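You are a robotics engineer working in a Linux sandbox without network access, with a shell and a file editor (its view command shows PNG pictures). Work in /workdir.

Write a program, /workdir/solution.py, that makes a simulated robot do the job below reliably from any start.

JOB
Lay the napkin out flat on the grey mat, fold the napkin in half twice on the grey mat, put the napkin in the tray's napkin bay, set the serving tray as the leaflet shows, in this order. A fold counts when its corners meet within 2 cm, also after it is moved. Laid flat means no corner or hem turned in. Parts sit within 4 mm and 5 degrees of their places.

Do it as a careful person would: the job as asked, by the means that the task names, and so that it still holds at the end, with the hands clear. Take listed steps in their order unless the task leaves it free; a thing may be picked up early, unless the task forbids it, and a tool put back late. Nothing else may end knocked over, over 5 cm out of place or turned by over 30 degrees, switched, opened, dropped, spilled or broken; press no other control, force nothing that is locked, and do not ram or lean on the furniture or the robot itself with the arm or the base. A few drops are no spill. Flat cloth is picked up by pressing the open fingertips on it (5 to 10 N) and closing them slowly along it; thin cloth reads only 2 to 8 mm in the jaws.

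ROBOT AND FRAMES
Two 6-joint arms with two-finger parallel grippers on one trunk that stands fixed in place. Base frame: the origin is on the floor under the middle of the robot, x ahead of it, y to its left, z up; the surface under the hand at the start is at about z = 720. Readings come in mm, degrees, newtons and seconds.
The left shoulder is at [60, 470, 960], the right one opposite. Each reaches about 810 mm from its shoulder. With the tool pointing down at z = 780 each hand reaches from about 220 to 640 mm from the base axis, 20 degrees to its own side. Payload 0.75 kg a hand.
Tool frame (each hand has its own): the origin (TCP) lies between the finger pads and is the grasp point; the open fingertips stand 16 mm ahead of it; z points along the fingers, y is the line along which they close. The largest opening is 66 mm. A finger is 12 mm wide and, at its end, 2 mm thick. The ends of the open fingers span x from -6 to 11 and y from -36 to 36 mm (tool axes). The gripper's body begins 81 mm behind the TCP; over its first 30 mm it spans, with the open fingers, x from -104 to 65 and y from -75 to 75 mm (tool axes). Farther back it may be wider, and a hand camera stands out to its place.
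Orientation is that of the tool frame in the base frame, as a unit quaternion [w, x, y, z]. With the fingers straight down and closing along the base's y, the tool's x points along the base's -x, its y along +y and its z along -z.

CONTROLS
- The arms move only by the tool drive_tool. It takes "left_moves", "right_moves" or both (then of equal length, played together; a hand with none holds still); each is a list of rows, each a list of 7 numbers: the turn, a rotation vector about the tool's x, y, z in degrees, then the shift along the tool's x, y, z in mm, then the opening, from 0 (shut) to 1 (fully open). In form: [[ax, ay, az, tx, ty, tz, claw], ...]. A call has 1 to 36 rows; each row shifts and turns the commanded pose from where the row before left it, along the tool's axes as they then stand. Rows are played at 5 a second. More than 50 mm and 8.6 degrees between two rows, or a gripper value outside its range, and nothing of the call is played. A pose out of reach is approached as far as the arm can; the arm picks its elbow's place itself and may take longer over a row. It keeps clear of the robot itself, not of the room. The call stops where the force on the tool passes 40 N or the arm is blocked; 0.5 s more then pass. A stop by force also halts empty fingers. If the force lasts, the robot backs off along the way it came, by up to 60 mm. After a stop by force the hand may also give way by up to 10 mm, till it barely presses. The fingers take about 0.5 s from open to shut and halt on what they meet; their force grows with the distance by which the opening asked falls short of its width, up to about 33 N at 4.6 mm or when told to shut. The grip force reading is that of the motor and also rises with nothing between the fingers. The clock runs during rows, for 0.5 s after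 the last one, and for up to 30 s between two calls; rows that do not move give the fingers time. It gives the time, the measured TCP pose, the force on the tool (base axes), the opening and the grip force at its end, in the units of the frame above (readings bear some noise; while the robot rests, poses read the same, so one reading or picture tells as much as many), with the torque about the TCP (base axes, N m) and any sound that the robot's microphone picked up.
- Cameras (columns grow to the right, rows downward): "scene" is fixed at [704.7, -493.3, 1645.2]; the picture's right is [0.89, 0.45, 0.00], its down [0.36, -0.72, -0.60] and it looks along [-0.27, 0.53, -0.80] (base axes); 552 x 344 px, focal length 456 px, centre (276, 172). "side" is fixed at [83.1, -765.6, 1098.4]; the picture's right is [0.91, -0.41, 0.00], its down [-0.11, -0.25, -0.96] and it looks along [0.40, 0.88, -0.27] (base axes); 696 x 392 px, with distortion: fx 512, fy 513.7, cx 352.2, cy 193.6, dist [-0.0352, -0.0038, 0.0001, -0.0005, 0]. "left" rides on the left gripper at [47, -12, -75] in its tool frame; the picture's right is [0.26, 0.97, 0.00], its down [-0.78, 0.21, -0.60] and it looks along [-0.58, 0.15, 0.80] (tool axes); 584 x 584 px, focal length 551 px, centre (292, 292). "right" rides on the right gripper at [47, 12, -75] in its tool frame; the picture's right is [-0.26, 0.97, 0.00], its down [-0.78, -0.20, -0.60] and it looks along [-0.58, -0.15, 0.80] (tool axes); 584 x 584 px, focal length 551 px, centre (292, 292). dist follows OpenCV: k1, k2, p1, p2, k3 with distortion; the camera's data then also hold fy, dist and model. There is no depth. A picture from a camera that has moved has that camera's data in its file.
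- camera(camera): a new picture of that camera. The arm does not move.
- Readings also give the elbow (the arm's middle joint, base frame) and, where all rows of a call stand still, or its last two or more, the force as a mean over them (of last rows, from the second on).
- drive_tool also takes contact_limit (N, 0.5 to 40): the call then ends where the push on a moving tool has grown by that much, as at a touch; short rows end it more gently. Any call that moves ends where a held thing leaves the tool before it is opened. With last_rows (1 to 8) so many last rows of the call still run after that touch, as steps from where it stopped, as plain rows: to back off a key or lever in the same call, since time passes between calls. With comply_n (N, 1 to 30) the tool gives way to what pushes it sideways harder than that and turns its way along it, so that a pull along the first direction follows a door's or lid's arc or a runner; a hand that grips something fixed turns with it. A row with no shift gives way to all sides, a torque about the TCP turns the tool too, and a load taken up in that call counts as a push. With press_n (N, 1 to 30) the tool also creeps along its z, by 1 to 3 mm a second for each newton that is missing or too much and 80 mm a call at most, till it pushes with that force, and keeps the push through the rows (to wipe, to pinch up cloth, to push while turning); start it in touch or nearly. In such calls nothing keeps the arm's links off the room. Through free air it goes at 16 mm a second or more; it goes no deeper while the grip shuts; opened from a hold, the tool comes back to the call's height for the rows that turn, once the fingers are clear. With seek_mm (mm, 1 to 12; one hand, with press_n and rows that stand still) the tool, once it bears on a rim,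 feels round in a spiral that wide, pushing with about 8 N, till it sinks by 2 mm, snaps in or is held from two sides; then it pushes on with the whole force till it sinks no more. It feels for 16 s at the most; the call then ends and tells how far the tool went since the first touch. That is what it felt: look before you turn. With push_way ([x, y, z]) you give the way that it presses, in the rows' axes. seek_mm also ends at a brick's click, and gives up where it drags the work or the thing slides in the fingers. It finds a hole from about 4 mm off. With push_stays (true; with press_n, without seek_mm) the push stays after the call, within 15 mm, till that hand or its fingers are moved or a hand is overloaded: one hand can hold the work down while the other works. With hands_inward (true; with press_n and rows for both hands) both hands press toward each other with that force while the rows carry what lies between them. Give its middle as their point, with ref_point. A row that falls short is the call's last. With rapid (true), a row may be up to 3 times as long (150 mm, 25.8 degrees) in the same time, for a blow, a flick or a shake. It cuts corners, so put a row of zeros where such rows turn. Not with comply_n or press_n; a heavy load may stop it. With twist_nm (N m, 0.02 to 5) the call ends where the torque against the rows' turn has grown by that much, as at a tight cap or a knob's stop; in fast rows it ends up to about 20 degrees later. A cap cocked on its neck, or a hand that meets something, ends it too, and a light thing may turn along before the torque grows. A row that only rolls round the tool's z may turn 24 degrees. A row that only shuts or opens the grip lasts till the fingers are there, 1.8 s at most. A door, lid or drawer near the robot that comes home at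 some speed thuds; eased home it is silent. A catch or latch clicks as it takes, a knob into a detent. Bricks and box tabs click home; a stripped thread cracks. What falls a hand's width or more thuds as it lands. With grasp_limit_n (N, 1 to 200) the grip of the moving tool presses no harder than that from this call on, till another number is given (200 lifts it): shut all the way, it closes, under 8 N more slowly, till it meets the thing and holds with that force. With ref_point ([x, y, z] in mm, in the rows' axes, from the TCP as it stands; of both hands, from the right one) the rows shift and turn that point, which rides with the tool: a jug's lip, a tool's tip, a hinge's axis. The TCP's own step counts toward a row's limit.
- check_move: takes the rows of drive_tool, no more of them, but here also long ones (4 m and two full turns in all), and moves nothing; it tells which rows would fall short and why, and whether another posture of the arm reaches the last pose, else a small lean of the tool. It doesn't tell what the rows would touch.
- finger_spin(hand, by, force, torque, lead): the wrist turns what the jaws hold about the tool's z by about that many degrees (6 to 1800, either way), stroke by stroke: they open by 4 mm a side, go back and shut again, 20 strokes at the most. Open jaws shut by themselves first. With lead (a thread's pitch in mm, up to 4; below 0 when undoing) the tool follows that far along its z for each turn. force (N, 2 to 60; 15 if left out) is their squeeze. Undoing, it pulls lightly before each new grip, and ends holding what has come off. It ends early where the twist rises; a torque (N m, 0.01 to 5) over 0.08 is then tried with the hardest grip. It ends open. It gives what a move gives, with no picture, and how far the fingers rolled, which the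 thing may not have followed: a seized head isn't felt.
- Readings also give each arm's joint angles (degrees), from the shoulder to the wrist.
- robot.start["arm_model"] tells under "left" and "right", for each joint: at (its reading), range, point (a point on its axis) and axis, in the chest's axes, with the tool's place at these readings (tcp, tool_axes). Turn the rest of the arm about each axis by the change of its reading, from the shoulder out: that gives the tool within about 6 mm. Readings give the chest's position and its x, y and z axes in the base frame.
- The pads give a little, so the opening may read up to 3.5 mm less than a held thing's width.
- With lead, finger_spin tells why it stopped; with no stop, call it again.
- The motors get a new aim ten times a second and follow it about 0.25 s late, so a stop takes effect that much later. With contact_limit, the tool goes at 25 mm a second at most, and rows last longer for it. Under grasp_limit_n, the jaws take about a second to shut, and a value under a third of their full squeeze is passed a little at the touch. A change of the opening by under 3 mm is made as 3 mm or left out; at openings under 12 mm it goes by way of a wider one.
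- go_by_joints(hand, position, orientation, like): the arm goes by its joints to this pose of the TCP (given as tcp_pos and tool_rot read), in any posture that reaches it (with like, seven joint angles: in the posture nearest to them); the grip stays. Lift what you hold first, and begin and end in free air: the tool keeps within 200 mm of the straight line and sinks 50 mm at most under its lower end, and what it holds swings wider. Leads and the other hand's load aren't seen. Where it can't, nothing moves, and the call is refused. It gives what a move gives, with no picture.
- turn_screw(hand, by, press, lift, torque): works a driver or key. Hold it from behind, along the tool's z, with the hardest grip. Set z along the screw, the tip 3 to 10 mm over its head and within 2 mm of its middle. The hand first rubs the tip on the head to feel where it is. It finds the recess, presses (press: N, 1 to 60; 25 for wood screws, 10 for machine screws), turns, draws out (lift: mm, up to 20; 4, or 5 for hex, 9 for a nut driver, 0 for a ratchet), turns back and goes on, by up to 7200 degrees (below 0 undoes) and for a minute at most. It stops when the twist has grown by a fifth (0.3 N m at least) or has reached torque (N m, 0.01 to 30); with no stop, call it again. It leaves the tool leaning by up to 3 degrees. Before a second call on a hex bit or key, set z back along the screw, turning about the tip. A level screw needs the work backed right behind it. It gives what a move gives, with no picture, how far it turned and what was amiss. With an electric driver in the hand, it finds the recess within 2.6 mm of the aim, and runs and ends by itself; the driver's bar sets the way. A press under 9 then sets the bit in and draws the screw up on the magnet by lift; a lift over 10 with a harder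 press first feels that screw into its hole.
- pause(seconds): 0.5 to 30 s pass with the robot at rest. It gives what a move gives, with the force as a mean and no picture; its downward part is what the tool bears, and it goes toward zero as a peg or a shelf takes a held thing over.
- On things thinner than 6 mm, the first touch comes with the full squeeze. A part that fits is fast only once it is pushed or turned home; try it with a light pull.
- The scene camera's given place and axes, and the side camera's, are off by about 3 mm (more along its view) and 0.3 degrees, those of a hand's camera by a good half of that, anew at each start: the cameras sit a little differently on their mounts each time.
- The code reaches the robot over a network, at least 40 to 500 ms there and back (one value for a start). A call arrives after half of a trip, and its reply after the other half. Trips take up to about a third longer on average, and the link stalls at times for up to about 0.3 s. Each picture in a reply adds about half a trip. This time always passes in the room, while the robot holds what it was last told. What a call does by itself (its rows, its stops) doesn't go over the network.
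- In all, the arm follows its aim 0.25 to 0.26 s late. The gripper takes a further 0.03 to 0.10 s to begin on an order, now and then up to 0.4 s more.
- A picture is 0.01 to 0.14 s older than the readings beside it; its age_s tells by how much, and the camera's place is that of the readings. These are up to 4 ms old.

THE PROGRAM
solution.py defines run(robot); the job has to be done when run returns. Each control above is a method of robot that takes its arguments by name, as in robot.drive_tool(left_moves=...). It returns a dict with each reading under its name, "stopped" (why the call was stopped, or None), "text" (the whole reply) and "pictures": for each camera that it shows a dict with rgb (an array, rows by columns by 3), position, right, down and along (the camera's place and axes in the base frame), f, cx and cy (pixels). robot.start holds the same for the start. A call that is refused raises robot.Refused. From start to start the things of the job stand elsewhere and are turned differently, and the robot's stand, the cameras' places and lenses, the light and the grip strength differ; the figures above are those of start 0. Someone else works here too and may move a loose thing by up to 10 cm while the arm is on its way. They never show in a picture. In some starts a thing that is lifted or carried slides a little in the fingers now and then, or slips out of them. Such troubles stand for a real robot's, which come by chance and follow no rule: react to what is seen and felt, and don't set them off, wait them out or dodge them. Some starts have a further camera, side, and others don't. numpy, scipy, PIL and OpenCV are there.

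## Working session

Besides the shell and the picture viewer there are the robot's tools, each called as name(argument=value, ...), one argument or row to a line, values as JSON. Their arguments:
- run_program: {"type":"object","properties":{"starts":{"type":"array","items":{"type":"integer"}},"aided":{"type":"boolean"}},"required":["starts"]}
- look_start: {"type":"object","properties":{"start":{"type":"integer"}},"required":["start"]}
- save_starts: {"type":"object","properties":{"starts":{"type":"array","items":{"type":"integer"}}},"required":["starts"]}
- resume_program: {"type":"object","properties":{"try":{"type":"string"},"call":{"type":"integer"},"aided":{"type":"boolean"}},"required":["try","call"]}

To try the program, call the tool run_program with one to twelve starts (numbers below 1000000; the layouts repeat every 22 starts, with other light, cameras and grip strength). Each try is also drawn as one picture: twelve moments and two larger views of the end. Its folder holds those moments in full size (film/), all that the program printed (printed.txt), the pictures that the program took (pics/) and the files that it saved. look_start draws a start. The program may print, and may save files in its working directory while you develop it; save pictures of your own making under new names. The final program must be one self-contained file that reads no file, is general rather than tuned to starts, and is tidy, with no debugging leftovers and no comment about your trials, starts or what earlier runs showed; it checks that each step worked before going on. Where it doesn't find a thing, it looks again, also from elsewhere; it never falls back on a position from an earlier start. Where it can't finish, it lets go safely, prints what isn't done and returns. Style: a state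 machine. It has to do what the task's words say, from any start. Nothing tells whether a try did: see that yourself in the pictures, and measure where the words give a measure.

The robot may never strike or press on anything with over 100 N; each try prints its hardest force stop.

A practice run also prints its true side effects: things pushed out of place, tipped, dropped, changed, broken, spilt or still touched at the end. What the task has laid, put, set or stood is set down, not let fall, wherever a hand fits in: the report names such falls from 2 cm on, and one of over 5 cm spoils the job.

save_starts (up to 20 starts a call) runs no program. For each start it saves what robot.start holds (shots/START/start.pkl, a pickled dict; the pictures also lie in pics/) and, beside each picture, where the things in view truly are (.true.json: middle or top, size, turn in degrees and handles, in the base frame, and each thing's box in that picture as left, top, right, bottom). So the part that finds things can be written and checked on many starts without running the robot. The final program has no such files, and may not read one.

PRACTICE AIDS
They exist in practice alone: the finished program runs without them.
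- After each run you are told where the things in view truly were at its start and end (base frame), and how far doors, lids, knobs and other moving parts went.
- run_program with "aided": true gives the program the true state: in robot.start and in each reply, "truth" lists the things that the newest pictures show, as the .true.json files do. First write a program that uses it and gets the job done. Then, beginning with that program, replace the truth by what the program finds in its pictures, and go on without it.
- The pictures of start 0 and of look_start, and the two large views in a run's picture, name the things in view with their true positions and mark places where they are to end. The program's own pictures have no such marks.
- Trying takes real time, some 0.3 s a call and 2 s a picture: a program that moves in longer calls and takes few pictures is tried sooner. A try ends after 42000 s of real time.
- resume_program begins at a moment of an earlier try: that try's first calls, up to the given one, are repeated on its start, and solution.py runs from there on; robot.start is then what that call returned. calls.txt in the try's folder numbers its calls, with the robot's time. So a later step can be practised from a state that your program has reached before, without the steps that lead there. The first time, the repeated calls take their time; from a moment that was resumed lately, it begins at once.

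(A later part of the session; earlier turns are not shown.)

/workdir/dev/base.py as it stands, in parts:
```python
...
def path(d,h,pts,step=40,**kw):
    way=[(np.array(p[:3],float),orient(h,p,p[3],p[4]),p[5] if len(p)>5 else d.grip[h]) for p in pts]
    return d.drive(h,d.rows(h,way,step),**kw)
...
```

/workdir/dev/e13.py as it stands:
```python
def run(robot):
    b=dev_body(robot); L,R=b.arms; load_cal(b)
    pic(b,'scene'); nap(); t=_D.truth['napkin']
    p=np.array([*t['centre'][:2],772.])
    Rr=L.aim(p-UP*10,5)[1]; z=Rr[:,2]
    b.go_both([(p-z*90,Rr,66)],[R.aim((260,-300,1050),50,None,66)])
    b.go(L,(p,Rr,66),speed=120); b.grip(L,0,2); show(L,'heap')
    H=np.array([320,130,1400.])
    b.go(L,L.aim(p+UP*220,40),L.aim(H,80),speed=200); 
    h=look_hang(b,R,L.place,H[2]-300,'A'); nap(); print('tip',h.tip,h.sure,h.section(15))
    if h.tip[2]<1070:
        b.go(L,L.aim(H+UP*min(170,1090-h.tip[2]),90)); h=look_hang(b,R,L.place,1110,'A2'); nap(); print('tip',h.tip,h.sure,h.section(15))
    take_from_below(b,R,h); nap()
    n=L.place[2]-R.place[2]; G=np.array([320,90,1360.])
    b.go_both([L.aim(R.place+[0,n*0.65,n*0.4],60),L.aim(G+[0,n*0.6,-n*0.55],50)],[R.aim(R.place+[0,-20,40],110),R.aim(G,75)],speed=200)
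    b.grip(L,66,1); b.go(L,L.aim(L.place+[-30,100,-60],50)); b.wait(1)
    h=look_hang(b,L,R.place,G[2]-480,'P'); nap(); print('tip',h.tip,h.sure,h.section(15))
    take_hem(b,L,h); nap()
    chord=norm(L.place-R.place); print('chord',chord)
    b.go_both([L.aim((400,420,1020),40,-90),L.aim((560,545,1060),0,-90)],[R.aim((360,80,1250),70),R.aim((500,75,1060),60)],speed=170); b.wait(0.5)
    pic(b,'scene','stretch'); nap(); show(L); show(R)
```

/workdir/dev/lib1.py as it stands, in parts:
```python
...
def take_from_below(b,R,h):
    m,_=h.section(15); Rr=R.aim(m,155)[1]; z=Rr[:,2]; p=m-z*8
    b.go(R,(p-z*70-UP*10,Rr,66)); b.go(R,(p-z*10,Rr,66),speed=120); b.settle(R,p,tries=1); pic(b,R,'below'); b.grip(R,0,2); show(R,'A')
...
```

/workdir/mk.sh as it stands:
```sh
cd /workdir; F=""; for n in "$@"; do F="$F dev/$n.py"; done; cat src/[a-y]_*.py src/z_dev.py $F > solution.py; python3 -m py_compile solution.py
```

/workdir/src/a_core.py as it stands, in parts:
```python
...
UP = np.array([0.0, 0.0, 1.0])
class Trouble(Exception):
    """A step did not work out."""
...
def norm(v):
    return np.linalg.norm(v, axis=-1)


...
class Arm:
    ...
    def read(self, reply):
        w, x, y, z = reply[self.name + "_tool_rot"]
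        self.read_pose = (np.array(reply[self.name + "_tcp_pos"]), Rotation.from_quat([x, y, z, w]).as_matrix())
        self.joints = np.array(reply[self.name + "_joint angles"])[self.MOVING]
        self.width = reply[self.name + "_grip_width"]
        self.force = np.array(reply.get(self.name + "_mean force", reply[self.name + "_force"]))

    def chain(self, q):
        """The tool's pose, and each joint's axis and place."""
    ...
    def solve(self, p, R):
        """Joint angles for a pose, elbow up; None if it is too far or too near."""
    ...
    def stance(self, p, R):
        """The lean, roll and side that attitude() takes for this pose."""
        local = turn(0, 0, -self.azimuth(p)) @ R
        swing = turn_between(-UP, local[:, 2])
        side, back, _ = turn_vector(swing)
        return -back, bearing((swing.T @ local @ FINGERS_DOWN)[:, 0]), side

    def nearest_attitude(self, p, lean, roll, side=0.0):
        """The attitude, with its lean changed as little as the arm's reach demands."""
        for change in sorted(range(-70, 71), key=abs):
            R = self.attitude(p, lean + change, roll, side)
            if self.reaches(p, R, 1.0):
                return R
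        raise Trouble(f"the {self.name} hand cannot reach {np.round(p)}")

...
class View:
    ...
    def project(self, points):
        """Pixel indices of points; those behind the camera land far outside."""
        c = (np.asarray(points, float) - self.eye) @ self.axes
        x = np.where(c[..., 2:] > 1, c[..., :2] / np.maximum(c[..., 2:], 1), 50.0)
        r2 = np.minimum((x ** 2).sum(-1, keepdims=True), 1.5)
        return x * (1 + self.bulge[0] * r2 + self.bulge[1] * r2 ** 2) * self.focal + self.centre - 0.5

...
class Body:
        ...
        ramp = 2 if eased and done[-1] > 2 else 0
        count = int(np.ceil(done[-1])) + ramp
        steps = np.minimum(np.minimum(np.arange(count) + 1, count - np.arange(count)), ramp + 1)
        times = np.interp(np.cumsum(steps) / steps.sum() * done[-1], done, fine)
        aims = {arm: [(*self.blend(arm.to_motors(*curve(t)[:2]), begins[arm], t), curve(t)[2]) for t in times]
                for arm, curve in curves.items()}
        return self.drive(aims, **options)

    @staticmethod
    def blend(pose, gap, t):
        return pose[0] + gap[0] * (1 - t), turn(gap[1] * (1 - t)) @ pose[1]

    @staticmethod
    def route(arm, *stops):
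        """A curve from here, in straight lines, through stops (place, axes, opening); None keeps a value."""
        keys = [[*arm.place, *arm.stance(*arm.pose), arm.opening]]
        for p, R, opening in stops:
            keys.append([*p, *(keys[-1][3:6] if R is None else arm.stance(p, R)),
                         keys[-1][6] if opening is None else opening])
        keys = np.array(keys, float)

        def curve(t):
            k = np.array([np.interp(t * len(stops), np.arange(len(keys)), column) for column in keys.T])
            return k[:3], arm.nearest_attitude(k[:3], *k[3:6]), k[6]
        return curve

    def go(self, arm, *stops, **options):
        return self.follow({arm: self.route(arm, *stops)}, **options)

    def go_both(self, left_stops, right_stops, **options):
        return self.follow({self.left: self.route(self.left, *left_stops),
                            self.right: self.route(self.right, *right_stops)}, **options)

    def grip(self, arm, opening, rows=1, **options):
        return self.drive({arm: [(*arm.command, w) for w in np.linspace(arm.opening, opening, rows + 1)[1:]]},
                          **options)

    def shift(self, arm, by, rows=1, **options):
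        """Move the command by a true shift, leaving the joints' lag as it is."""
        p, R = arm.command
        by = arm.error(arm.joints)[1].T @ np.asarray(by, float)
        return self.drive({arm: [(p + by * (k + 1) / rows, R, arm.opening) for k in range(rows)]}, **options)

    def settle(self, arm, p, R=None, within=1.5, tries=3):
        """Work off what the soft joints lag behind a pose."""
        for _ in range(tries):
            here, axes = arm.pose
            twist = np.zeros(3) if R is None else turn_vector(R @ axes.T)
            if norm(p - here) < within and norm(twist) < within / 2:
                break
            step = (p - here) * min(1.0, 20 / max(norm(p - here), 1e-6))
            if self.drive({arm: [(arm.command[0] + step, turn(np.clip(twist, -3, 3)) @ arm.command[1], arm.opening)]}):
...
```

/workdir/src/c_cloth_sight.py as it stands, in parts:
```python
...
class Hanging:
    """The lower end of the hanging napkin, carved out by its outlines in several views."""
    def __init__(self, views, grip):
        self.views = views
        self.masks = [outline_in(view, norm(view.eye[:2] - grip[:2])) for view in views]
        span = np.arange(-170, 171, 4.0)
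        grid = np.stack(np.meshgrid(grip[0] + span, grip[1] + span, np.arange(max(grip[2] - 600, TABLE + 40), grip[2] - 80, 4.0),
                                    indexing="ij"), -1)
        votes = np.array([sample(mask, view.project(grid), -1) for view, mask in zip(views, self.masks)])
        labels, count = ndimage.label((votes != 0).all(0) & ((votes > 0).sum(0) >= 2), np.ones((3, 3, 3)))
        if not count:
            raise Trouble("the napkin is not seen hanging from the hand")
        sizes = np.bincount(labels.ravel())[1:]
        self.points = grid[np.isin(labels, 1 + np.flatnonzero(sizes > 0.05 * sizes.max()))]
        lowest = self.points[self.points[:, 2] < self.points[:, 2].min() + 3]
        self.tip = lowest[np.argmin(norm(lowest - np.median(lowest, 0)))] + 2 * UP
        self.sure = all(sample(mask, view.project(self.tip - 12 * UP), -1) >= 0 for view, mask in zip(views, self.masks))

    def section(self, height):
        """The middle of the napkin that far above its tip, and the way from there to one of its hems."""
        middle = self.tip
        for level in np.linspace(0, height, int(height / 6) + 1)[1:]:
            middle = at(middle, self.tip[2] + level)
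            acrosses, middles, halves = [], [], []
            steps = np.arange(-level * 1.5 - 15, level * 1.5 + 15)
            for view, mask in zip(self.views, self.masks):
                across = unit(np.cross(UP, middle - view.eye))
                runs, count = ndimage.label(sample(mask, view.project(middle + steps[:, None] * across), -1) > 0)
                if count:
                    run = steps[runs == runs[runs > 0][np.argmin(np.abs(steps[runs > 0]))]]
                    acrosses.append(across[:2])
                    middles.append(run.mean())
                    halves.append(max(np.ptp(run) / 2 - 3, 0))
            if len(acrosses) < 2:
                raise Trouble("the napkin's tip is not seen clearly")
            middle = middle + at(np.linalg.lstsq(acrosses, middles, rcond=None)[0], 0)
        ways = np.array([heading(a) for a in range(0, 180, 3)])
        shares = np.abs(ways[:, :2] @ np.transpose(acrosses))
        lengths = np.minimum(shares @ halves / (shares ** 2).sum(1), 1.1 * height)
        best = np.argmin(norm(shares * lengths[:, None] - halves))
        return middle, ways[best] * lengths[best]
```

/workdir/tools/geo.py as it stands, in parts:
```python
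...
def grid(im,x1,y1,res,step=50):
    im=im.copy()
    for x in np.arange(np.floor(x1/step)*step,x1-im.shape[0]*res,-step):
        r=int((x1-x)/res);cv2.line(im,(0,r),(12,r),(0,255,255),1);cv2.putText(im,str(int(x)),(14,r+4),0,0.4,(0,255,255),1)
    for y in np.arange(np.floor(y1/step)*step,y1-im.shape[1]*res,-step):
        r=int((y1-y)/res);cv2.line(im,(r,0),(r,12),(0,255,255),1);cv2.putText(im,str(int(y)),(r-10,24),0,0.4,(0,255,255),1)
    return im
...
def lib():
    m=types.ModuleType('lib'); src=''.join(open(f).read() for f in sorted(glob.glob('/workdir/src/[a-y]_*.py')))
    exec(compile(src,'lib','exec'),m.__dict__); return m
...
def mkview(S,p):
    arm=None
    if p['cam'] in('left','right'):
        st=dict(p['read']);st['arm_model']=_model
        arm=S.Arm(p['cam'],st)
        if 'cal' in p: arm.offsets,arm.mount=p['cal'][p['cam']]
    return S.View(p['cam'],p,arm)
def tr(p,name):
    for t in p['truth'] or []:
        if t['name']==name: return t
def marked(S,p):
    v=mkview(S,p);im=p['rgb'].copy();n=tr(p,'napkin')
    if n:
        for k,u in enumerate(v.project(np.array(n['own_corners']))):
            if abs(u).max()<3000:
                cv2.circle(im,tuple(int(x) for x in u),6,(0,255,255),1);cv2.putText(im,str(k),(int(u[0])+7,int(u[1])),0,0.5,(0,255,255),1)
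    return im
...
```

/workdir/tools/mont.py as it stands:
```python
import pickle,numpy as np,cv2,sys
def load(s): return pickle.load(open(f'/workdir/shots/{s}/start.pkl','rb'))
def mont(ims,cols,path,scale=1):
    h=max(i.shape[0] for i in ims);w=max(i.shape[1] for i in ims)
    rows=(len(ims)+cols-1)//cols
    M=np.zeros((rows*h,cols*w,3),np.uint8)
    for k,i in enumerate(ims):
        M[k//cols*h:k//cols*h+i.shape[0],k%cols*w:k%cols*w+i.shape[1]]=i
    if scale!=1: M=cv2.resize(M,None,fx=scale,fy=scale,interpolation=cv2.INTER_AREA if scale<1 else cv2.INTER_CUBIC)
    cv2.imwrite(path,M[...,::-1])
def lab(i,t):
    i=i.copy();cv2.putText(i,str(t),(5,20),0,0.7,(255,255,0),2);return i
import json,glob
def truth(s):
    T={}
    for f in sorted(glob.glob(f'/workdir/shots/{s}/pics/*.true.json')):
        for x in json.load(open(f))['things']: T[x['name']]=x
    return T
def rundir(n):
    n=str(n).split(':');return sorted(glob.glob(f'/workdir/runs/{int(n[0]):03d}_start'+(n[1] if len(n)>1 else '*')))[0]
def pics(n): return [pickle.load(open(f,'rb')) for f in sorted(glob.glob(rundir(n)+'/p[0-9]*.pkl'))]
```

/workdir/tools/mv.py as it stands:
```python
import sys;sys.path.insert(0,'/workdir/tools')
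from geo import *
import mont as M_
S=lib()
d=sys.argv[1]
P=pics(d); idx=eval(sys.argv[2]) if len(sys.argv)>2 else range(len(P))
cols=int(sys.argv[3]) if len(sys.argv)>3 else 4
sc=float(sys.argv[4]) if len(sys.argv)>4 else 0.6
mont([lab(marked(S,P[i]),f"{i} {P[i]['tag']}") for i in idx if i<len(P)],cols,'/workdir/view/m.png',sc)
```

run_program(
  starts=[0,3,10],
  aided=true,
)

```text
start 0: the program crashed; ended at 47 s after 26 calls; force stops 0; side effects: none; picture: runs/022_start0/film.png
truly, at the start (base frame, mm): napkin middle [333.0, 119.0, 747.0], its own corners [[267.0, 235.0, 727.0], [263.0, 62.0, 727.0], [325.0, 111.0, 797.0], [442.0, 194.0, 727.0]], 21% lying open; grey mat top [468.0, 520.0, 720.0], turned -90.0 degrees; serving tray middle [363.0, 120.0, 730.0], turned -102.0 degrees; oil cruet middle [547.0, -129.0, 767.0], turned -163.0 degrees; yellow stopper middle [545.0, -200.0, 733.0], turned -137.0 degrees; salt pot middle [290.0, -90.0, 743.0], turned 93.0 degrees; blue lid middle [442.0, -228.0, 732.0], turned -61.0 degrees; oregano pot middle [417.0, -126.0, 743.0], turned -5.0 degrees; green lid middle [299.0, -188.0, 732.0], turned -81.0 degrees; pepper pot middle [219.0, -120.0, 743.0], turned 157.0 degrees; black lid middle [228.0, -198.0, 732.0], turned -110.0 degrees; caper jar middle [393.0, -375.0, 753.0], turned -90.0 degrees; olive oil tin middle [262.0, -375.0, 740.0], turned 0.0 degrees; sea salt box middle [483.0, -370.0, 740.0], turned -86.0 degrees; tray leaflet middle [732.0, -8.0, 853.0], turned -90.0 degrees
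truly, at the end (base frame, mm): napkin middle [359.0, 188.0, 746.0], its own corners [[249.0, 283.0, 741.0], [382.0, 91.0, 733.0], [343.0, 244.0, 757.0], [286.0, 199.0, 726.0]], 17% lying open; grey mat top [468.0, 520.0, 720.0], turned -90.0 degrees; tray's napkin bay top [324.0, 128.0, 726.0], turned -102.0 degrees; serving tray middle [363.0, 120.0, 730.0], turned -102.0 degrees; oil cruet middle [547.0, -129.0, 767.0], turned -163.0 degrees; yellow stopper middle [545.0, -200.0, 733.0], turned -137.0 degrees; salt pot middle [290.0, -90.0, 743.0], turned 93.0 degrees; blue lid middle [442.0, -228.0, 732.0], turned -61.0 degrees; oregano pot middle [417.0, -126.0, 743.0], turned -5.0 degrees; green lid middle [299.0, -188.0, 732.0], turned -81.0 degrees; pepper pot middle [219.0, -120.0, 743.0], turned 157.0 degrees; black lid middle [228.0, -198.0, 732.0], turned -110.0 degrees
[1] t=0 real=1  NAP [[267, 235, 727], [263, 62, 727], [325, 111, 797], [442, 194, 727]] open 0.21 top 803.0 {}
[4] t=11.9 real=34 heap left [334.6 117.7 775.2] lean 5.4 side 0.1 yaw -51.8 w 3.0 F [-1.5  1.8  1.9]
[11] t=24.5 real=78  NAP [[284, 188, 1240], [372, 49, 1120], [329, 146, 1144], [317, 136, 1260]] open 0.11 top 1416.0 {}
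tip [ 368.    49.9 1129.2] True (array([ 365.6,   51.5, 1144.2]), array([15.4,  5.9,  0. ]))
[16] t=31.8 real=96 A right [ 364.7  -29.1 1089.6] lean 96.2 side 26.1 yaw 87.2 w 0.0 F [-4.3 -5.5  0.7]
[16] t=31.8 real=96  NAP [[284, 188, 1240], [373, 49, 1120], [329, 146, 1144], [317, 136, 1260]] open 0.11 top 1417.0 {}
[26] t=46.9 real=120  NAP [[249, 283, 741], [382, 91, 733], [343, 244, 757], [286, 199, 726]] open 0.17 top 806.0 {}
Traceback (most recent call last):
  File "solution.py", line 640, in run
    h=look_hang(b,L,R.place,G[2]-480,'P'); nap(); print('tip',h.tip,h.sure,h.section(15))
                                                                           ~~~~~~~~~^^^^
  File "solution.py", line 516, in section
    raise Trouble("the napkin's tip is not seen clearly")
<run_path>.Trouble: the napkin's tip is not seen clearly

start 3: the program crashed; ended at 46 s after 26 calls; force stops 0; side effects: none; picture: runs/022_start3/film.png
truly, at the start (base frame, mm): napkin middle [459.0, -83.0, 747.0], its own corners [[380.0, 24.0, 727.0], [396.0, -148.0, 727.0], [452.0, -93.0, 797.0], [559.0, 3.0, 727.0]], 21% lying open; grey mat top [568.0, 320.0, 720.0], turned -90.0 degrees; tray's napkin bay top [449.0, -75.0, 726.0], turned -96.0 degrees; serving tray middle [489.0, -79.0, 730.0], turned -96.0 degrees; oil cruet middle [654.0, -321.0, 767.0], turned 137.0 degrees; yellow stopper middle [579.0, -370.0, 733.0], turned 22.0 degrees; salt pot middle [600.0, -454.0, 743.0], turned -26.0 degrees; blue lid middle [311.0, -444.0, 732.0], turned -86.0 degrees; oregano pot middle [478.0, -413.0, 743.0], turned -38.0 degrees; green lid middle [394.0, -305.0, 732.0], turned 136.0 degrees; pepper pot middle [315.0, -332.0, 743.0], turned -85.0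 degrees; black lid middle [547.0, -304.0, 732.0], turned 19.0 degrees; olive oil tin middle [362.0, -575.0, 740.0], turned 0.0 degrees; caper jar middle [493.0, -575.0, 753.0], turned -90.0 degrees; sea salt box middle [583.0, -570.0, 740.0], turned -86.0 degrees
truly, at the end (base frame, mm): napkin middle [347.0, 187.0, 737.0], its own corners [[212.0, 237.0, 682.0], [338.0, 200.0, 721.0], [479.0, 205.0, 721.0], [321.0, 287.0, 721.0]], 22% lying open; grey mat top [568.0, 320.0, 720.0], turned -90.0 degrees; tray's napkin bay top [449.0, -75.0, 726.0], turned -96.0 degrees; serving tray middle [489.0, -79.0, 730.0], turned -96.0 degrees; oil cruet middle [654.0, -321.0, 767.0], turned 137.0 degrees; yellow stopper middle [579.0, -370.0, 733.0], turned 22.0 degrees; salt pot middle [600.0, -454.0, 743.0], turned -26.0 degrees; blue lid middle [311.0, -444.0, 732.0], turned -86.0 degrees; oregano pot middle [478.0, -413.0, 743.0], turned -38.0 degrees; green lid middle [394.0, -305.0, 732.0], turned 136.0 degrees; pepper pot middle [315.0, -332.0, 743.0], turned -85.0 degrees; black lid middle [547.0, -304.0, 732.0], turned 19.0 degrees
[1] t=0 real=1  NAP [[380, 24, 727], [396, -148, 727], [452, -93, 797], [559, 3, 727]] open 0.21 top 803.0 {}
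[4] t=11.7 real=27 heap left [457.6 -83.8 771.3] lean 27.0 side -0.1 yaw -54.2 w 3.3 F [ 1.8 -3.   0.8]
[11] t=24.5 real=70  NAP [[270, 164, 1243], [328, 89, 1137], [454, 89, 1194], [346, 164, 1251]] open 0.11 top 1416.0 {}
tip [ 327.1   69.9 1155.5] True (array([ 346. ,   83.3, 1170.5]), array([-13.8,   9. ,   0. ]))
[16] t=32.0 real=89 A right [ 360.1    9.9 1091.7] lean 101.8 side 19.8 yaw 83.3 w 0.0 F [-3.4 -5.1  0.2]
[16] t=32.0 real=89  NAP [[270, 164, 1244], [328, 90, 1138], [453, 90, 1196], [346, 165, 1252]] open 0.11 top 1417.0 {}
[26] t=45.5 real=111  NAP [[212, 237, 682], [338, 200, 721], [479, 205, 721], [321, 287, 721]] open 0.22 top 795.0 {}
Traceback (most recent call last):
  File "solution.py", line 640, in run
    h=look_hang(b,L,R.place,G[2]-480,'P'); nap(); print('tip',h.tip,h.sure,h.section(15))
                                                                           ~~~~~~~~~^^^^
  File "solution.py", line 516, in section
    raise Trouble("the napkin's tip is not seen clearly")
<run_path>.Trouble: the napkin's tip is not seen clearly

start 10: the program crashed; ended at 44 s after 26 calls; force stops 0; side effects: none; picture: runs/022_start10/film.png
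truly, at the start (base frame, mm): napkin middle [393.0, 200.0, 747.0], its own corners [[318.0, 310.0, 727.0], [327.0, 138.0, 727.0], [386.0, 191.0, 797.0], [496.0, 282.0, 727.0]], 21% lying open; grey mat top [518.0, 570.0, 720.0], turned -90.0 degrees; tray's napkin bay top [384.0, 209.0, 726.0], turned -98.0 degrees; serving tray middle [423.0, 203.0, 730.0], turned -98.0 degrees; oil cruet middle [350.0, -143.0, 767.0], turned 151.0 degrees; yellow stopper middle [411.0, -47.0, 733.0], turned -2.0 degrees; salt pot middle [269.0, -73.0, 743.0], turned 100.0 degrees; blue lid middle [573.0, -166.0, 732.0], turned -26.0 degrees; oregano pot middle [427.0, -177.0, 743.0], turned 14.0 degrees; green lid middle [478.0, -9.0, 732.0], turned 55.0 degrees; pepper pot middle [255.0, -151.0, 743.0], turned -120.0 degrees; black lid middle [566.0, -64.0, 732.0], turned -8.0 degrees; brown carton back wall middle [368.0, -665.0, 731.0], turned to 178.0 degrees (shut 90.0, open 0.0); brown carton back top flap middle [454.0, -665.0, 731.0], turned to 0.0 degrees (shut 90.0, open 0.0); brown carton right wall middle [368.0, -700.0, 724.0], turned to 2.0 degrees (shut 90.0, open 0.0); brown carton back bottom flap middle [281.0, -665.0, 731.0], turned to 0.0 degrees (shut 90.0, open 0.0)
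truly, at the end (base frame, mm): napkin middle [345.0, 197.0, 746.0], its own corners [[226.0, 308.0, 735.0], [329.0, 205.0, 728.0], [454.0, 114.0, 753.0], [373.0, 262.0, 727.0]], 20% lying open; grey mat top [518.0, 570.0, 720.0], turned -90.0 degrees; serving tray middle [423.0, 203.0, 730.0], turned -98.0 degrees; oil cruet middle [350.0, -143.0, 767.0], turned 151.0 degrees; yellow stopper middle [411.0, -47.0, 733.0], turned -2.0 degrees; salt pot middle [269.0, -73.0, 743.0], turned 100.0 degrees; blue lid middle [573.0, -166.0, 732.0], turned -26.0 degrees; oregano pot middle [427.0, -177.0, 743.0], turned 14.0 degrees; green lid middle [478.0, -9.0, 732.0], turned 55.0 degrees; pepper pot middle [255.0, -151.0, 743.0], turned -120.0 degrees; black lid middle [566.0, -64.0, 732.0], turned -8.0 degrees; olive oil tin middle [312.0, -325.0, 740.0], turned 0.0 degrees
truly, parts that move: brown carton back wall turns from 90 (shut) to 0 (open) degrees: 178 at the start, 178 to 178 on the way, 178 at the end; brown carton back top flap turns from 90 (shut) to 0 (open) degrees: 0 at the start, 0 to 0 on the way, 0 at the end; brown carton right wall turns from 90 (shut) to 0 (open) degrees: 2 at the start, 2 to 2 on the way, 2 at the end; brown carton back bottom flap turns from 90 (shut) to 0 (open) degrees: 0 at the start, 0 to 0 on the way, 0 at the end; brown carton left bottom flap turns from 90 (shut) to 0 (open) degrees: 0 at the start, 0 to 0 on the way, 0 at the end; brown carton left wall turns from 90 (shut) to 0 (open) degrees: 2 at the start, 2 to 2 on the way, 2 at the end
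[1] t=0 real=1  NAP [[318, 310, 727], [327, 138, 727], [386, 191, 797], [496, 282, 727]] open 0.21 top 803.0 {}
[4] t=11.6 real=28 heap left [395.6 200.6 774.3] lean 5.0 side 0.1 yaw -38.9 w 3.6 F [ 0.3 -0.2  2.3]
[11] t=23.6 real=76  NAP [[293, 183, 1218], [306, 100, 1156], [425, 70, 1228], [379, 143, 1263]] open 0.11 top 1415.0 {}
tip [ 309.4  100.1 1159.5] True (array([ 310. ,   99.4, 1174.5]), array([-9.7, 13.3,  0. ]))
[16] t=30.2 real=102 A right [ 340.    11.6 1080.5] lean 94.5 side 19.7 yaw 88.2 w 0.0 F [-3.6 -5.7  0.3]
[16] t=30.2 real=102  NAP [[293, 183, 1219], [306, 100, 1157], [425, 70, 1228], [379, 143, 1264]] open 0.11 top 1415.0 {}
[26] t=43.4 real=123  NAP [[226, 308, 735], [329, 205, 728], [454, 114, 753], [373, 262, 727]] open 0.2 top 802.0 {}
Traceback (most recent call last):
  File "solution.py", line 640, in run
    h=look_hang(b,L,R.place,G[2]-480,'P'); nap(); print('tip',h.tip,h.sure,h.section(15))
                                                                           ~~~~~~~~~^^^^
  File "solution.py", line 516, in section
    raise Trouble("the napkin's tip is not seen clearly")
<run_path>.Trouble: the napkin's tip is not seen clearly
```

```bash
cd /workdir; python3 - <<'E'
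import sys;sys.path.insert(0,'tools')
from geo import *
P=pics('22:10')
for p in P[:6]: print(p['tag'],p['read']['right_joint angles'],p['read']['right_tcp_pos'],p['read']['left_joint angles'])
E
python3 tools/mv.py 22:3 "[1,2,3]" 3 0.55
```

```text
 [-26.0, 5.3, 0.0, 106.2, -0.2, 70.1, -25.9] [383.7, -628.5, 943.1] [26.3, -7.7, 0.0, 113.8, -0.1, 74.7, 26.0]
A -40 [104.9, 10.5, 0.0, 87.8, -57.0, 69.2, 83.9] [92.1, 20.2, 1089.5] [53.1, -14.5, 0.0, 70.3, -1.2, 44.5, 2.0]
A 0 [63.1, -19.7, 0.0, 120.1, 18.2, 29.8, -26.1] [215.0, -96.3, 1084.6] [53.1, -14.5, 0.0, 70.2, -1.2, 44.5, 2.0]
A 40 [29.2, 18.7, 0.0, 74.6, 50.2, 85.9, -89.3] [385.7, -112.4, 1080.0] [53.1, -14.5, 0.0, 70.2, -1.2, 44.5, 2.0]
below [54.4, 13.2, 0.0, 113.9, 152.0, 47.5, -175.4] [325.6, 18.8, 1080.3] [53.1, -14.4, 0.0, 70.0, -1.2, 44.6, 2.0]
P -40 [56.2, 2.0, 0.0, 113.8, 161.1, 21.8, -176.2] [338.6, -9.8, 1109.8] [24.4, 32.4, 0.0, 86.3, 63.0, 69.8, -122.6]
```

View /workdir/view/m.png

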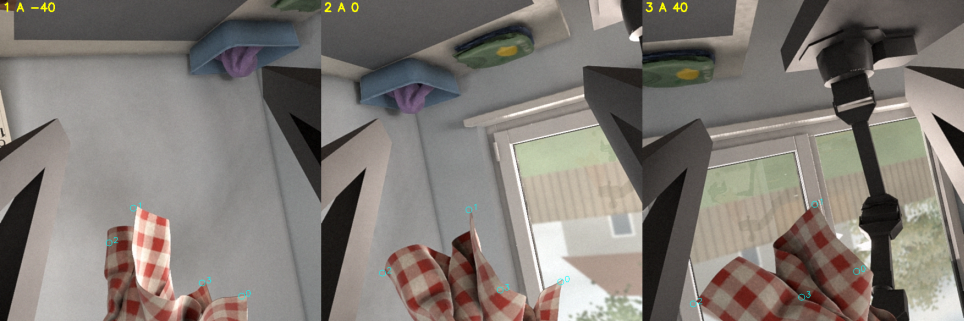

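```bash
cd /workdir; python3 - <<'E'
s=open('src/a_core.py').read()
i=s.index('    @staticmethod\n    def route(arm'); j=s.index('    def go(self')
s=s[:i]+'''    @staticmethod
    def leg(arm, begin, end):
        """A straight path between two poses, or one by the joints where the wrist would swing over."""
        keys = np.array([[*p, *arm.stance(p, R)] for p, R in (begin, end)])

        def straight(t):
            k = keys[0] + t * (keys[1] - keys[0])
            return k[:3], arm.nearest_attitude(k[:3], *k[3:])

        try:
            q = np.array([arm.solve(*straight(t)) for t in np.linspace(0, 1, 13)])
            if not np.any((np.abs(np.diff(q[:, 3])) > 45) & (np.maximum(np.abs(q[1:, 4]), np.abs(q[:-1, 4])) > 2)
                          & (np.abs(keys[:, 5]).max() > 3)):
                return straight
        except Trouble:
            pass
        first, last = arm.solve(*begin), arm.solve(*end)
        if last is None:
            raise Trouble(f"the {arm.name} hand cannot reach {np.round(end[0])}")
        first = arm.joints + arm.offsets if first is None else first
        return lambda t: arm.chain(first + t * (last - first))[:2]

    def route(self, arm, *stops):
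        """A curve from here through stops (place, axes, opening); None keeps a value."""
        poses, openings = [arm.pose], [arm.opening]
        for p, R, opening in stops:
            poses.append((p, arm.nearest_attitude(p, *arm.stance(*poses[-1])) if R is None else R))
            openings.append(openings[-1] if opening is None else opening)
        legs = [self.leg(arm, begin, end) for begin, end in zip(poses, poses[1:])]

        def curve(t):
            k = min(int(t * len(legs)), len(legs) - 1)
            return *legs[k](t * len(legs) - k), np.interp(t * len(legs), range(len(poses)), openings)
        return curve

'''+s[j:]
open('src/a_core.py','w').write(s)
c=open('src/c_cloth_sight.py').read()
c=c.replace('''        self.points = grid[np.isin(labels, 1 + np.flatnonzero(sizes > 0.05 * sizes.max()))]
        lowest = self.points[self.points[:, 2] < self.points[:, 2].min() + 3]
        self.tip = lowest[np.argmin(norm(lowest - np.median(lowest, 0)))] + 2 * UP
''','''        self.tip = self.lowest(grid[np.isin(labels, 1 + np.flatnonzero(sizes > 0.05 * sizes.max()))])
        # Seen edge-on, the very tip is too thin to show, so one view may miss it.
        self.tip = self.lowest(grid[(norm(grid - self.tip) < 38) & ((votes > 0).sum(0) >= 2)])
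''')
c=c.replace('''    def section(self''','''    @staticmethod
    def lowest(points):
        points = points[points[:, 2] < points[:, 2].min() + 3]
        return points[np.argmin(norm(points - np.median(points, 0)))] + UP

    def section(self''')
open('src/c_cloth_sight.py','w').write(c)
E
cat > tools/th.py <<'E'
import sys,time;sys.path.insert(0,'/workdir/tools')
from geo import *
S=lib();ims=[]
for r in sys.argv[2:]:
    P=pics(r); P=[p for p in P if p['tag'].split(' ')[0]==sys.argv[1]][:3]
    V=[mkview(S,p) for p in P]; other='left' if P[0]['cam']=='right' else 'right'
    t=time.time();h=S.Hanging(V,np.array(P[0]['read'][other+'_tcp_pos']))
    c=np.array(tr(P[-1],'napkin')['own_corners']);c=c[c[:,2].argmin()]
    print(r,h.tip-c,h.sure,h.section(15),h.section(60),round(time.time()-t,1))
    m,e=h.section(60)
    for v,k in zip(V,h.masks):
        im=v.rgb.copy();cv2.drawContours(im,cv2.findContours((k>0).astype(np.uint8),cv2.RETR_LIST,cv2.CHAIN_APPROX_NONE)[0],-1,(0,255,0),1)
        for x in (h.tip,m+e,m-e): cv2.circle(im,tuple(int(a) for a in v.project(x)),4,(0,0,255),-1)
        u=np.clip(v.project(h.tip).astype(int),[150,60],[434,344]);ims.append(im[u[1]-60:u[1]+240,u[0]-150:u[0]+150])
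mont(ims,6,'/workdir/view/m.png',0.7)
E
python3 tools/th.py A 22:0 22:3 22:10
```

```text
22:0 [-3.8 -5.5  5.5] True (array([ 365.55,   50.29, 1140.5 ]), array([15.07,  6.71,  0.  ])) (array([ 356.58,   62.67, 1185.5 ]), array([57.51,  0.  ,  0.  ])) 0.6
22:3 [-4.7  5.4  1.1] True (array([ 338.02,   97.76, 1153.1 ]), array([-11.67,  11.67,   0.  ])) (array([ 376.61,   97.13, 1198.1 ]), array([-65.19,  10.32,   0.  ])) 0.4
22:10 [-1.2 -3.7 -0.6] True (array([ 309.4 ,   97.46, 1170.4 ]), array([-7.89, 12.14,  0.  ])) (array([ 352.44,   95.94, 1215.4 ]), array([-58.81,  29.96,   0.  ])) 0.5
```

View /workdir/view/m.png

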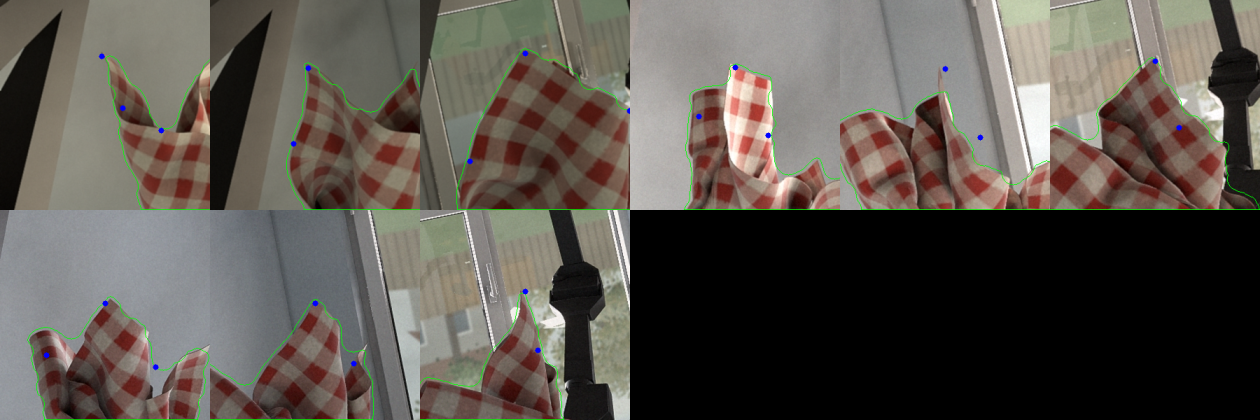

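```bash
cd /workdir; sed -i 's/    take_from_below(b,R,h); nap()/    take_from_below(b,R,h); nap()\n    if R.width<0.5: return/' dev/e13.py; sed -i "s/    m,_=h.section(15); Rr=/    m,_=h.section(15); m=h.tip+np.clip(m-h.tip,-8,15)*[0.7,0.7,1]; Rr=/" dev/lib1.py; sh mk.sh lib1 e13
```

```text
(no output)
```

run_program(
  starts=[0,3,10],
  aided=true,
)

```text
start 0: the program crashed; ended at 53 s after 26 calls; force stops 0; side effects: table napkin is still touched; picture: runs/023_start0/film.png
truly, at the start (base frame, mm): napkin middle [333.0, 119.0, 747.0], its own corners [[267.0, 235.0, 727.0], [263.0, 62.0, 727.0], [325.0, 111.0, 797.0], [442.0, 194.0, 727.0]], 21% lying open; grey mat top [468.0, 520.0, 720.0], turned -90.0 degrees; serving tray middle [363.0, 120.0, 730.0], turned -102.0 degrees; oil cruet middle [547.0, -129.0, 767.0], turned -163.0 degrees; yellow stopper middle [545.0, -200.0, 733.0], turned -137.0 degrees; salt pot middle [290.0, -90.0, 743.0], turned 93.0 degrees; blue lid middle [442.0, -228.0, 732.0], turned -61.0 degrees; oregano pot middle [417.0, -126.0, 743.0], turned -5.0 degrees; green lid middle [299.0, -188.0, 732.0], turned -81.0 degrees; pepper pot middle [219.0, -120.0, 743.0], turned 157.0 degrees; black lid middle [228.0, -198.0, 732.0], turned -110.0 degrees; caper jar middle [393.0, -375.0, 753.0], turned -90.0 degrees; olive oil tin middle [262.0, -375.0, 740.0], turned 0.0 degrees; sea salt box middle [483.0, -370.0, 740.0], turned -86.0 degrees; tray leaflet middle [732.0, -8.0, 853.0], turned -90.0 degrees
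truly, at the end (base frame, mm): napkin middle [346.0, 120.0, 1097.0], its own corners [[343.0, 89.0, 1009.0], [334.0, 96.0, 1345.0], [272.0, 110.0, 1010.0], [353.0, 116.0, 853.0]], 12% lying open; grey mat top [468.0, 520.0, 720.0], turned -90.0 degrees; tray's napkin bay top [324.0, 128.0, 726.0], turned -102.0 degrees; serving tray middle [363.0, 120.0, 730.0], turned -102.0 degrees; oil cruet middle [547.0, -129.0, 767.0], turned -163.0 degrees; yellow stopper middle [545.0, -200.0, 733.0], turned -137.0 degrees; salt pot middle [290.0, -90.0, 743.0], turned 93.0 degrees; blue lid middle [442.0, -228.0, 732.0], turned -61.0 degrees; oregano pot middle [417.0, -126.0, 743.0], turned -5.0 degrees; green lid middle [299.0, -188.0, 732.0], turned -81.0 degrees; pepper pot middle [219.0, -120.0, 743.0], turned 157.0 degrees; black lid middle [228.0, -198.0, 732.0], turned -110.0 degrees
[1] t=0 real=0  NAP [[267, 235, 727], [263, 62, 727], [325, 111, 797], [442, 194, 727]] open 0.21 top 803.0 {}
[4] t=12.0 real=26 heap left [334.9 117.4 775.9] lean 5.4 side 0.0 yaw -51.9 w 3.0 F [-1.6  1.9  1.9]
[11] t=24.7 real=66  NAP [[286, 188, 1240], [367, 102, 1104], [341, 12, 1142], [379, 132, 1260]] open 0.11 top 1415.0 {}
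tip [ 364.8   95.5 1108.6] True (array([ 353.4,   95.5, 1123.6]), array([-14.6,   4.7,   0. ]))
[16] t=35.7 real=92 A right [ 361.2   93.9 1113.6] lean 152.6 side -2.3 yaw 61.4 w 1.5 F [ 5.   8.6 -1.4]
[16] t=35.7 real=92  NAP [[288, 186, 1240], [362, 96, 1104], [342, 8, 1144], [379, 132, 1260]] open 0.11 top 1415.0 {}
[26] t=53.0 real=142  NAP [[343, 89, 1009], [334, 96, 1345], [272, 110, 1010], [353, 115, 853]] open 0.12 top 1360.0 {}
Traceback (most recent call last):
  File "solution.py", line 667, in run
    h=look_hang(b,L,R.place,G[2]-480,'P'); nap(); print('tip',h.tip,h.sure,h.section(15))
                                                                           ~~~~~~~~~^^^^
  File "solution.py", line 542, in section
    raise Trouble("the napkin's tip is not seen clearly")
<run_path>.Trouble: the napkin's tip is not seen clearly

start 3: the program crashed; ended at 52 s after 26 calls; force stops 0; side effects: table napkin is still touched; picture: runs/023_start3/film.png
truly, at the start (base frame, mm): napkin middle [459.0, -83.0, 747.0], its own corners [[380.0, 24.0, 727.0], [396.0, -148.0, 727.0], [452.0, -93.0, 797.0], [559.0, 3.0, 727.0]], 21% lying open; grey mat top [568.0, 320.0, 720.0], turned -90.0 degrees; tray's napkin bay top [449.0, -75.0, 726.0], turned -96.0 degrees; serving tray middle [489.0, -79.0, 730.0], turned -96.0 degrees; oil cruet middle [654.0, -321.0, 767.0], turned 137.0 degrees; yellow stopper middle [579.0, -370.0, 733.0], turned 22.0 degrees; salt pot middle [600.0, -454.0, 743.0], turned -26.0 degrees; blue lid middle [311.0, -444.0, 732.0], turned -86.0 degrees; oregano pot middle [478.0, -413.0, 743.0], turned -38.0 degrees; green lid middle [394.0, -305.0, 732.0], turned 136.0 degrees; pepper pot middle [315.0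, -332.0, 743.0], turned -85.0 degrees; black lid middle [547.0, -304.0, 732.0], turned 19.0 degrees; olive oil tin middle [362.0, -575.0, 740.0], turned 0.0 degrees; caper jar middle [493.0, -575.0, 753.0], turned -90.0 degrees; sea salt box middle [583.0, -570.0, 740.0], turned -86.0 degrees
truly, at the end (base frame, mm): napkin middle [332.0, 113.0, 1083.0], its own corners [[400.0, 92.0, 1017.0], [326.0, 98.0, 1357.0], [306.0, 44.0, 997.0], [310.0, 164.0, 837.0]], 13% lying open; grey mat top [568.0, 320.0, 720.0], turned -90.0 degrees; tray's napkin bay top [449.0, -75.0, 726.0], turned -96.0 degrees; serving tray middle [489.0, -79.0, 730.0], turned -96.0 degrees; oil cruet middle [654.0, -321.0, 767.0], turned 137.0 degrees; yellow stopper middle [579.0, -370.0, 733.0], turned 22.0 degrees; salt pot middle [600.0, -454.0, 743.0], turned -26.0 degrees; blue lid middle [311.0, -444.0, 732.0], turned -86.0 degrees; oregano pot middle [478.0, -413.0, 743.0], turned -38.0 degrees; green lid middle [394.0, -305.0, 732.0], turned 136.0 degrees; pepper pot middle [315.0, -332.0, 743.0], turned -85.0 degrees; black lid middle [547.0, -304.0, 732.0], turned 19.0 degrees
[1] t=0 real=0  NAP [[380, 24, 727], [396, -148, 727], [452, -93, 797], [559, 3, 727]] open 0.21 top 803.0 {}
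[4] t=11.6 real=38 heap left [458.  -84.4 774.3] lean 26.8 side -0.2 yaw -54.3 w 2.6 F [-5.4  7.1  1.8]
[11] t=24.6 real=93  NAP [[286, 195, 1244], [342, 88, 1164], [373, 10, 1199], [348, 165, 1251]] open 0.11 top 1419.0 {}
tip [ 334.8   85.9 1162.6] True (array([ 345.5,   87.6, 1177.6]), array([-11.9,   7.7,   0. ]))
[16] t=35.8 real=133 A right [ 340.7   84.9 1164.5] lean 153.4 side 2.4 yaw 65.2 w 1.3 F [ 3.6  7.1 -1.3]
[16] t=35.8 real=133  NAP [[285, 196, 1245], [345, 86, 1174], [375, 12, 1201], [348, 165, 1253]] open 0.11 top 1420.0 {}
[26] t=51.4 real=176  NAP [[401, 93, 1018], [326, 98, 1357], [307, 44, 997], [310, 164, 837]] open 0.13 top 1359.0 {}
Traceback (most recent call last):
  File "solution.py", line 667, in run
    h=look_hang(b,L,R.place,G[2]-480,'P'); nap(); print('tip',h.tip,h.sure,h.section(15))
                                                                           ~~~~~~~~~^^^^
  File "solution.py", line 542, in section
    raise Trouble("the napkin's tip is not seen clearly")
<run_path>.Trouble: the napkin's tip is not seen clearly

start 10: the program ran to its end; ended at 53 s after 35 calls; force stops 0; side effects: table napkin is still touched; picture: runs/023_start10/film.png
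truly, at the start (base frame, mm): napkin middle [393.0, 200.0, 747.0], its own corners [[318.0, 310.0, 727.0], [327.0, 138.0, 727.0], [386.0, 191.0, 797.0], [496.0, 282.0, 727.0]], 21% lying open; grey mat top [518.0, 570.0, 720.0], turned -90.0 degrees; tray's napkin bay top [384.0, 209.0, 726.0], turned -98.0 degrees; serving tray middle [423.0, 203.0, 730.0], turned -98.0 degrees; oil cruet middle [350.0, -143.0, 767.0], turned 151.0 degrees; yellow stopper middle [411.0, -47.0, 733.0], turned -2.0 degrees; salt pot middle [269.0, -73.0, 743.0], turned 100.0 degrees; blue lid middle [573.0, -166.0, 732.0], turned -26.0 degrees; oregano pot middle [427.0, -177.0, 743.0], turned 14.0 degrees; green lid middle [478.0, -9.0, 732.0], turned 55.0 degrees; pepper pot middle [255.0, -151.0, 743.0], turned -120.0 degrees; black lid middle [566.0, -64.0, 732.0], turned -8.0 degrees; brown carton back wall middle [368.0, -665.0, 731.0], turned to 178.0 degrees (shut 90.0, open 0.0); brown carton back top flap middle [454.0, -665.0, 731.0], turned to 0.0 degrees (shut 90.0, open 0.0); brown carton right wall middle [368.0, -700.0, 724.0], turned to 2.0 degrees (shut 90.0, open 0.0); brown carton back bottom flap middle [281.0, -665.0, 731.0], turned to 0.0 degrees (shut 90.0, open 0.0)
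truly, at the end (base frame, mm): napkin middle [324.0, 109.0, 1008.0], its own corners [[325.0, 29.0, 926.0], [312.0, 92.0, 1262.0], [358.0, 20.0, 931.0], [358.0, 167.0, 764.0]], 13% lying open; grey mat top [518.0, 570.0, 720.0], turned -90.0 degrees; serving tray middle [423.0, 203.0, 730.0], turned -98.0 degrees; oil cruet middle [350.0, -143.0, 767.0], turned 151.0 degrees; yellow stopper middle [411.0, -47.0, 733.0], turned -2.0 degrees; salt pot middle [269.0, -73.0, 743.0], turned 100.0 degrees; blue lid middle [573.0, -166.0, 732.0], turned -26.0 degrees; oregano pot middle [427.0, -177.0, 743.0], turned 14.0 degrees; green lid middle [478.0, -9.0, 732.0], turned 55.0 degrees; pepper pot middle [255.0, -151.0, 743.0], turned -120.0 degrees; black lid middle [566.0, -64.0, 732.0], turned -8.0 degrees
truly, parts that move: brown carton back wall turns from 90 (shut) to 0 (open) degrees: 178 at the start, 178 to 178 on the way, 178 at the end; brown carton back top flap turns from 90 (shut) to 0 (open) degrees: 0 at the start, 0 to 0 on the way, 0 at the end; brown carton right wall turns from 90 (shut) to 0 (open) degrees: 2 at the start, 2 to 2 on the way, 2 at the end; brown carton back bottom flap turns from 90 (shut) to 0 (open) degrees: 0 at the start, 0 to 0 on the way, 0 at the end; brown carton left bottom flap turns from 90 (shut) to 0 (open) degrees: 0 at the start, 0 to 0 on the way, 0 at the end; brown carton left wall turns from 90 (shut) to 0 (open) degrees: 2 at the start, 2 to 2 on the way, 2 at the end
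[1] t=0 real=0  NAP [[318, 310, 727], [327, 138, 727], [386, 191, 797], [496, 282, 727]] open 0.21 top 803.0 {}
[4] t=7.6 real=15 heap left [395.2 199.9 774.7] lean 5.1 side 0.2 yaw -38.9 w 2.5 F [ 0.5 -0.4  2.3]
[11] t=19.7 real=78  NAP [[295, 176, 1217], [289, 87, 1157], [318, 109, 1418], [355, 149, 1255]] open 0.11 top 1418.0 {}
tip [ 289.2   89.  1158.4] True (array([ 290.2,   88.5, 1173.4]), array([ 6.7, 15.1,  0. ]))
[16] t=29.8 real=120 A right [ 292.7   89.9 1153.2] lean 151.3 side 1.3 yaw 69.7 w 1.1 F [ 3.8  9.5 -2.2]
[16] t=29.8 real=120  NAP [[295, 175, 1216], [291, 89, 1157], [318, 109, 1417], [355, 150, 1256]] open 0.11 top 1417.0 {}
[26] t=45.6 real=161  NAP [[325, 29, 926], [310, 93, 1262], [359, 21, 932], [356, 168, 764]] open 0.14 top 1278.0 {}
tip [349.8 133.9 761. ] False (array([360.1, 181. , 776. ]), array([-16.4,   1.7,   0. ]))
section [339.3 157.  821. ] [-43.7  43.7   0. ]
hem [299.1 197.2 821. ] [0, 70, np.float64(-45.00000000000001)]
[32] t=50.5 real=172 P left [179.2 279.7 849. ] lean 37.8 side -36.7 yaw -78.8 w 0.0 F [-0.   1.   5.5]
[32] t=50.5 real=172  NAP [[322, 29, 927], [310, 93, 1263], [356, 20, 933], [358, 166, 765]] open 0.14 top 1279.0 {}
chord 472.1820152915931
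[35] t=52.6 real=177  NAP [[325, 29, 926], [312, 92, 1262], [358, 19, 931], [358, 167, 764]] open 0.14 top 1277.0 {}
[35] t=52.6 real=177  left [198.  278.  853.9] lean 35.5 side -33.6 yaw -80.8 w 0.0 F [-0.   1.1 -4.8]
[35] t=52.6 real=177  right [ 313.7   90.5 1260. ] lean 93.1 side -1.0 yaw 65.7 w 1.1 F [-0.4 -0.  -1.6]
```

```bash
cd /workdir; python3 - <<'E'
import sys;sys.path.insert(0,'tools')
from geo import *
S=lib();ims=[]
for r in ('23:0','23:3','23:10'):
    P=pics(r)
    for p in P[5:]:
        print(r,p['tag'],p['read']['left_joint angles'],p['read']['left_tcp_pos'],p['read']['right_joint angles'],p['read']['right_tcp_pos'])
    ims+=[lab(marked(S,p),p['tag']) for p in P[5:8]]
mont(ims,5,'view/m.png',0.42)
E
```

```text
23:0 P -40 [-6.6, 16.8, 0.0, 126.4, 54.2, 72.5, -142.7] [345.9, 347.2, 875.4] [64.3, 34.0, 0.0, 12.6, 1.0, 51.1, -0.7] [331.8, 101.4, 1354.9]
23:0 P -10 [-2.7, -12.4, 0.0, 168.7, 87.1, 52.4, -149.5] [223.6, 319.6, 876.2] [64.3, 34.4, 0.0, 12.2, 1.0, 51.3, -0.7] [332.5, 102.5, 1353.0]
23:0 P 35 [2.8, -11.9, 0.0, 168.0, 79.7, 52.6, -135.5] [193.1, 307.0, 869.4] [64.3, 34.4, 0.0, 12.2, 1.0, 51.3, -0.7] [332.5, 102.6, 1352.9]
23:3 P -40 [-4.6, 16.1, 0.0, 126.9, 53.7, 72.0, -143.4] [339.8, 339.1, 875.4] [65.4, 27.5, 0.0, 22.7, -0.5, 48.6, 3.9] [318.4, 92.9, 1359.8]
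23:3 P -10 [-3.2, -12.8, 0.0, 168.5, 84.2, 53.3, -150.3] [218.0, 319.1, 876.9] [65.4, 27.5, 0.0, 22.7, -0.4, 48.6, 3.9] [318.4, 93.0, 1359.8]
23:3 P 30 [0.6, -12.5, 0.0, 168.7, 80.4, 53.4, -141.9] [196.3, 310.5, 871.7] [65.4, 27.6, 0.0, 22.6, -0.4, 48.7, 3.9] [318.4, 93.1, 1359.7]
23:10 P -55 [2.2, 28.3, 0.0, 101.8, 47.7, 84.0, -139.9] [408.1, 309.8, 887.1] [67.1, 11.3, 0.0, 77.6, 19.9, -2.1, -22.3] [302.0, 97.1, 1259.4]
23:10 P -15 [-4.1, -3.6, 0.0, 162.5, 82.9, 57.5, -156.8] [239.2, 314.9, 875.7] [67.1, 11.2, 0.0, 77.5, 20.0, -2.1, -22.4] [301.9, 96.9, 1260.0]
23:10 P 25 [7.8, -2.7, 0.0, 162.6, 69.5, 56.8, -130.1] [168.7, 297.0, 857.8] [67.1, 11.2, 0.0, 77.5, 20.1, -2.1, -22.4] [301.8, 96.8, 1260.5]
23:10 hem near [7.8, -2.5, 0.0, 162.4, 69.0, 56.6, -129.6] [168.9, 297.8, 856.8] [67.1, 11.2, 0.0, 77.5, 20.1, -2.0, -22.4] [301.8, 96.6, 1260.7]
23:10 hem at [13.7, 1.8, 0.0, 162.3, 76.7, 53.5, -133.7] [166.9, 283.0, 845.4] [67.1, 11.2, 0.0, 77.5, 20.1, -2.0, -22.4] [301.7, 96.5, 1261.0]
23:10 stretch [15.4, -2.3, 0.0, 159.8, 77.2, 49.4, -131.3] [195.2, 279.4, 852.3] [66.9, 11.2, 0.0, 77.4, 21.5, -1.6, -23.7] [303.9, 95.9, 1260.2]
```

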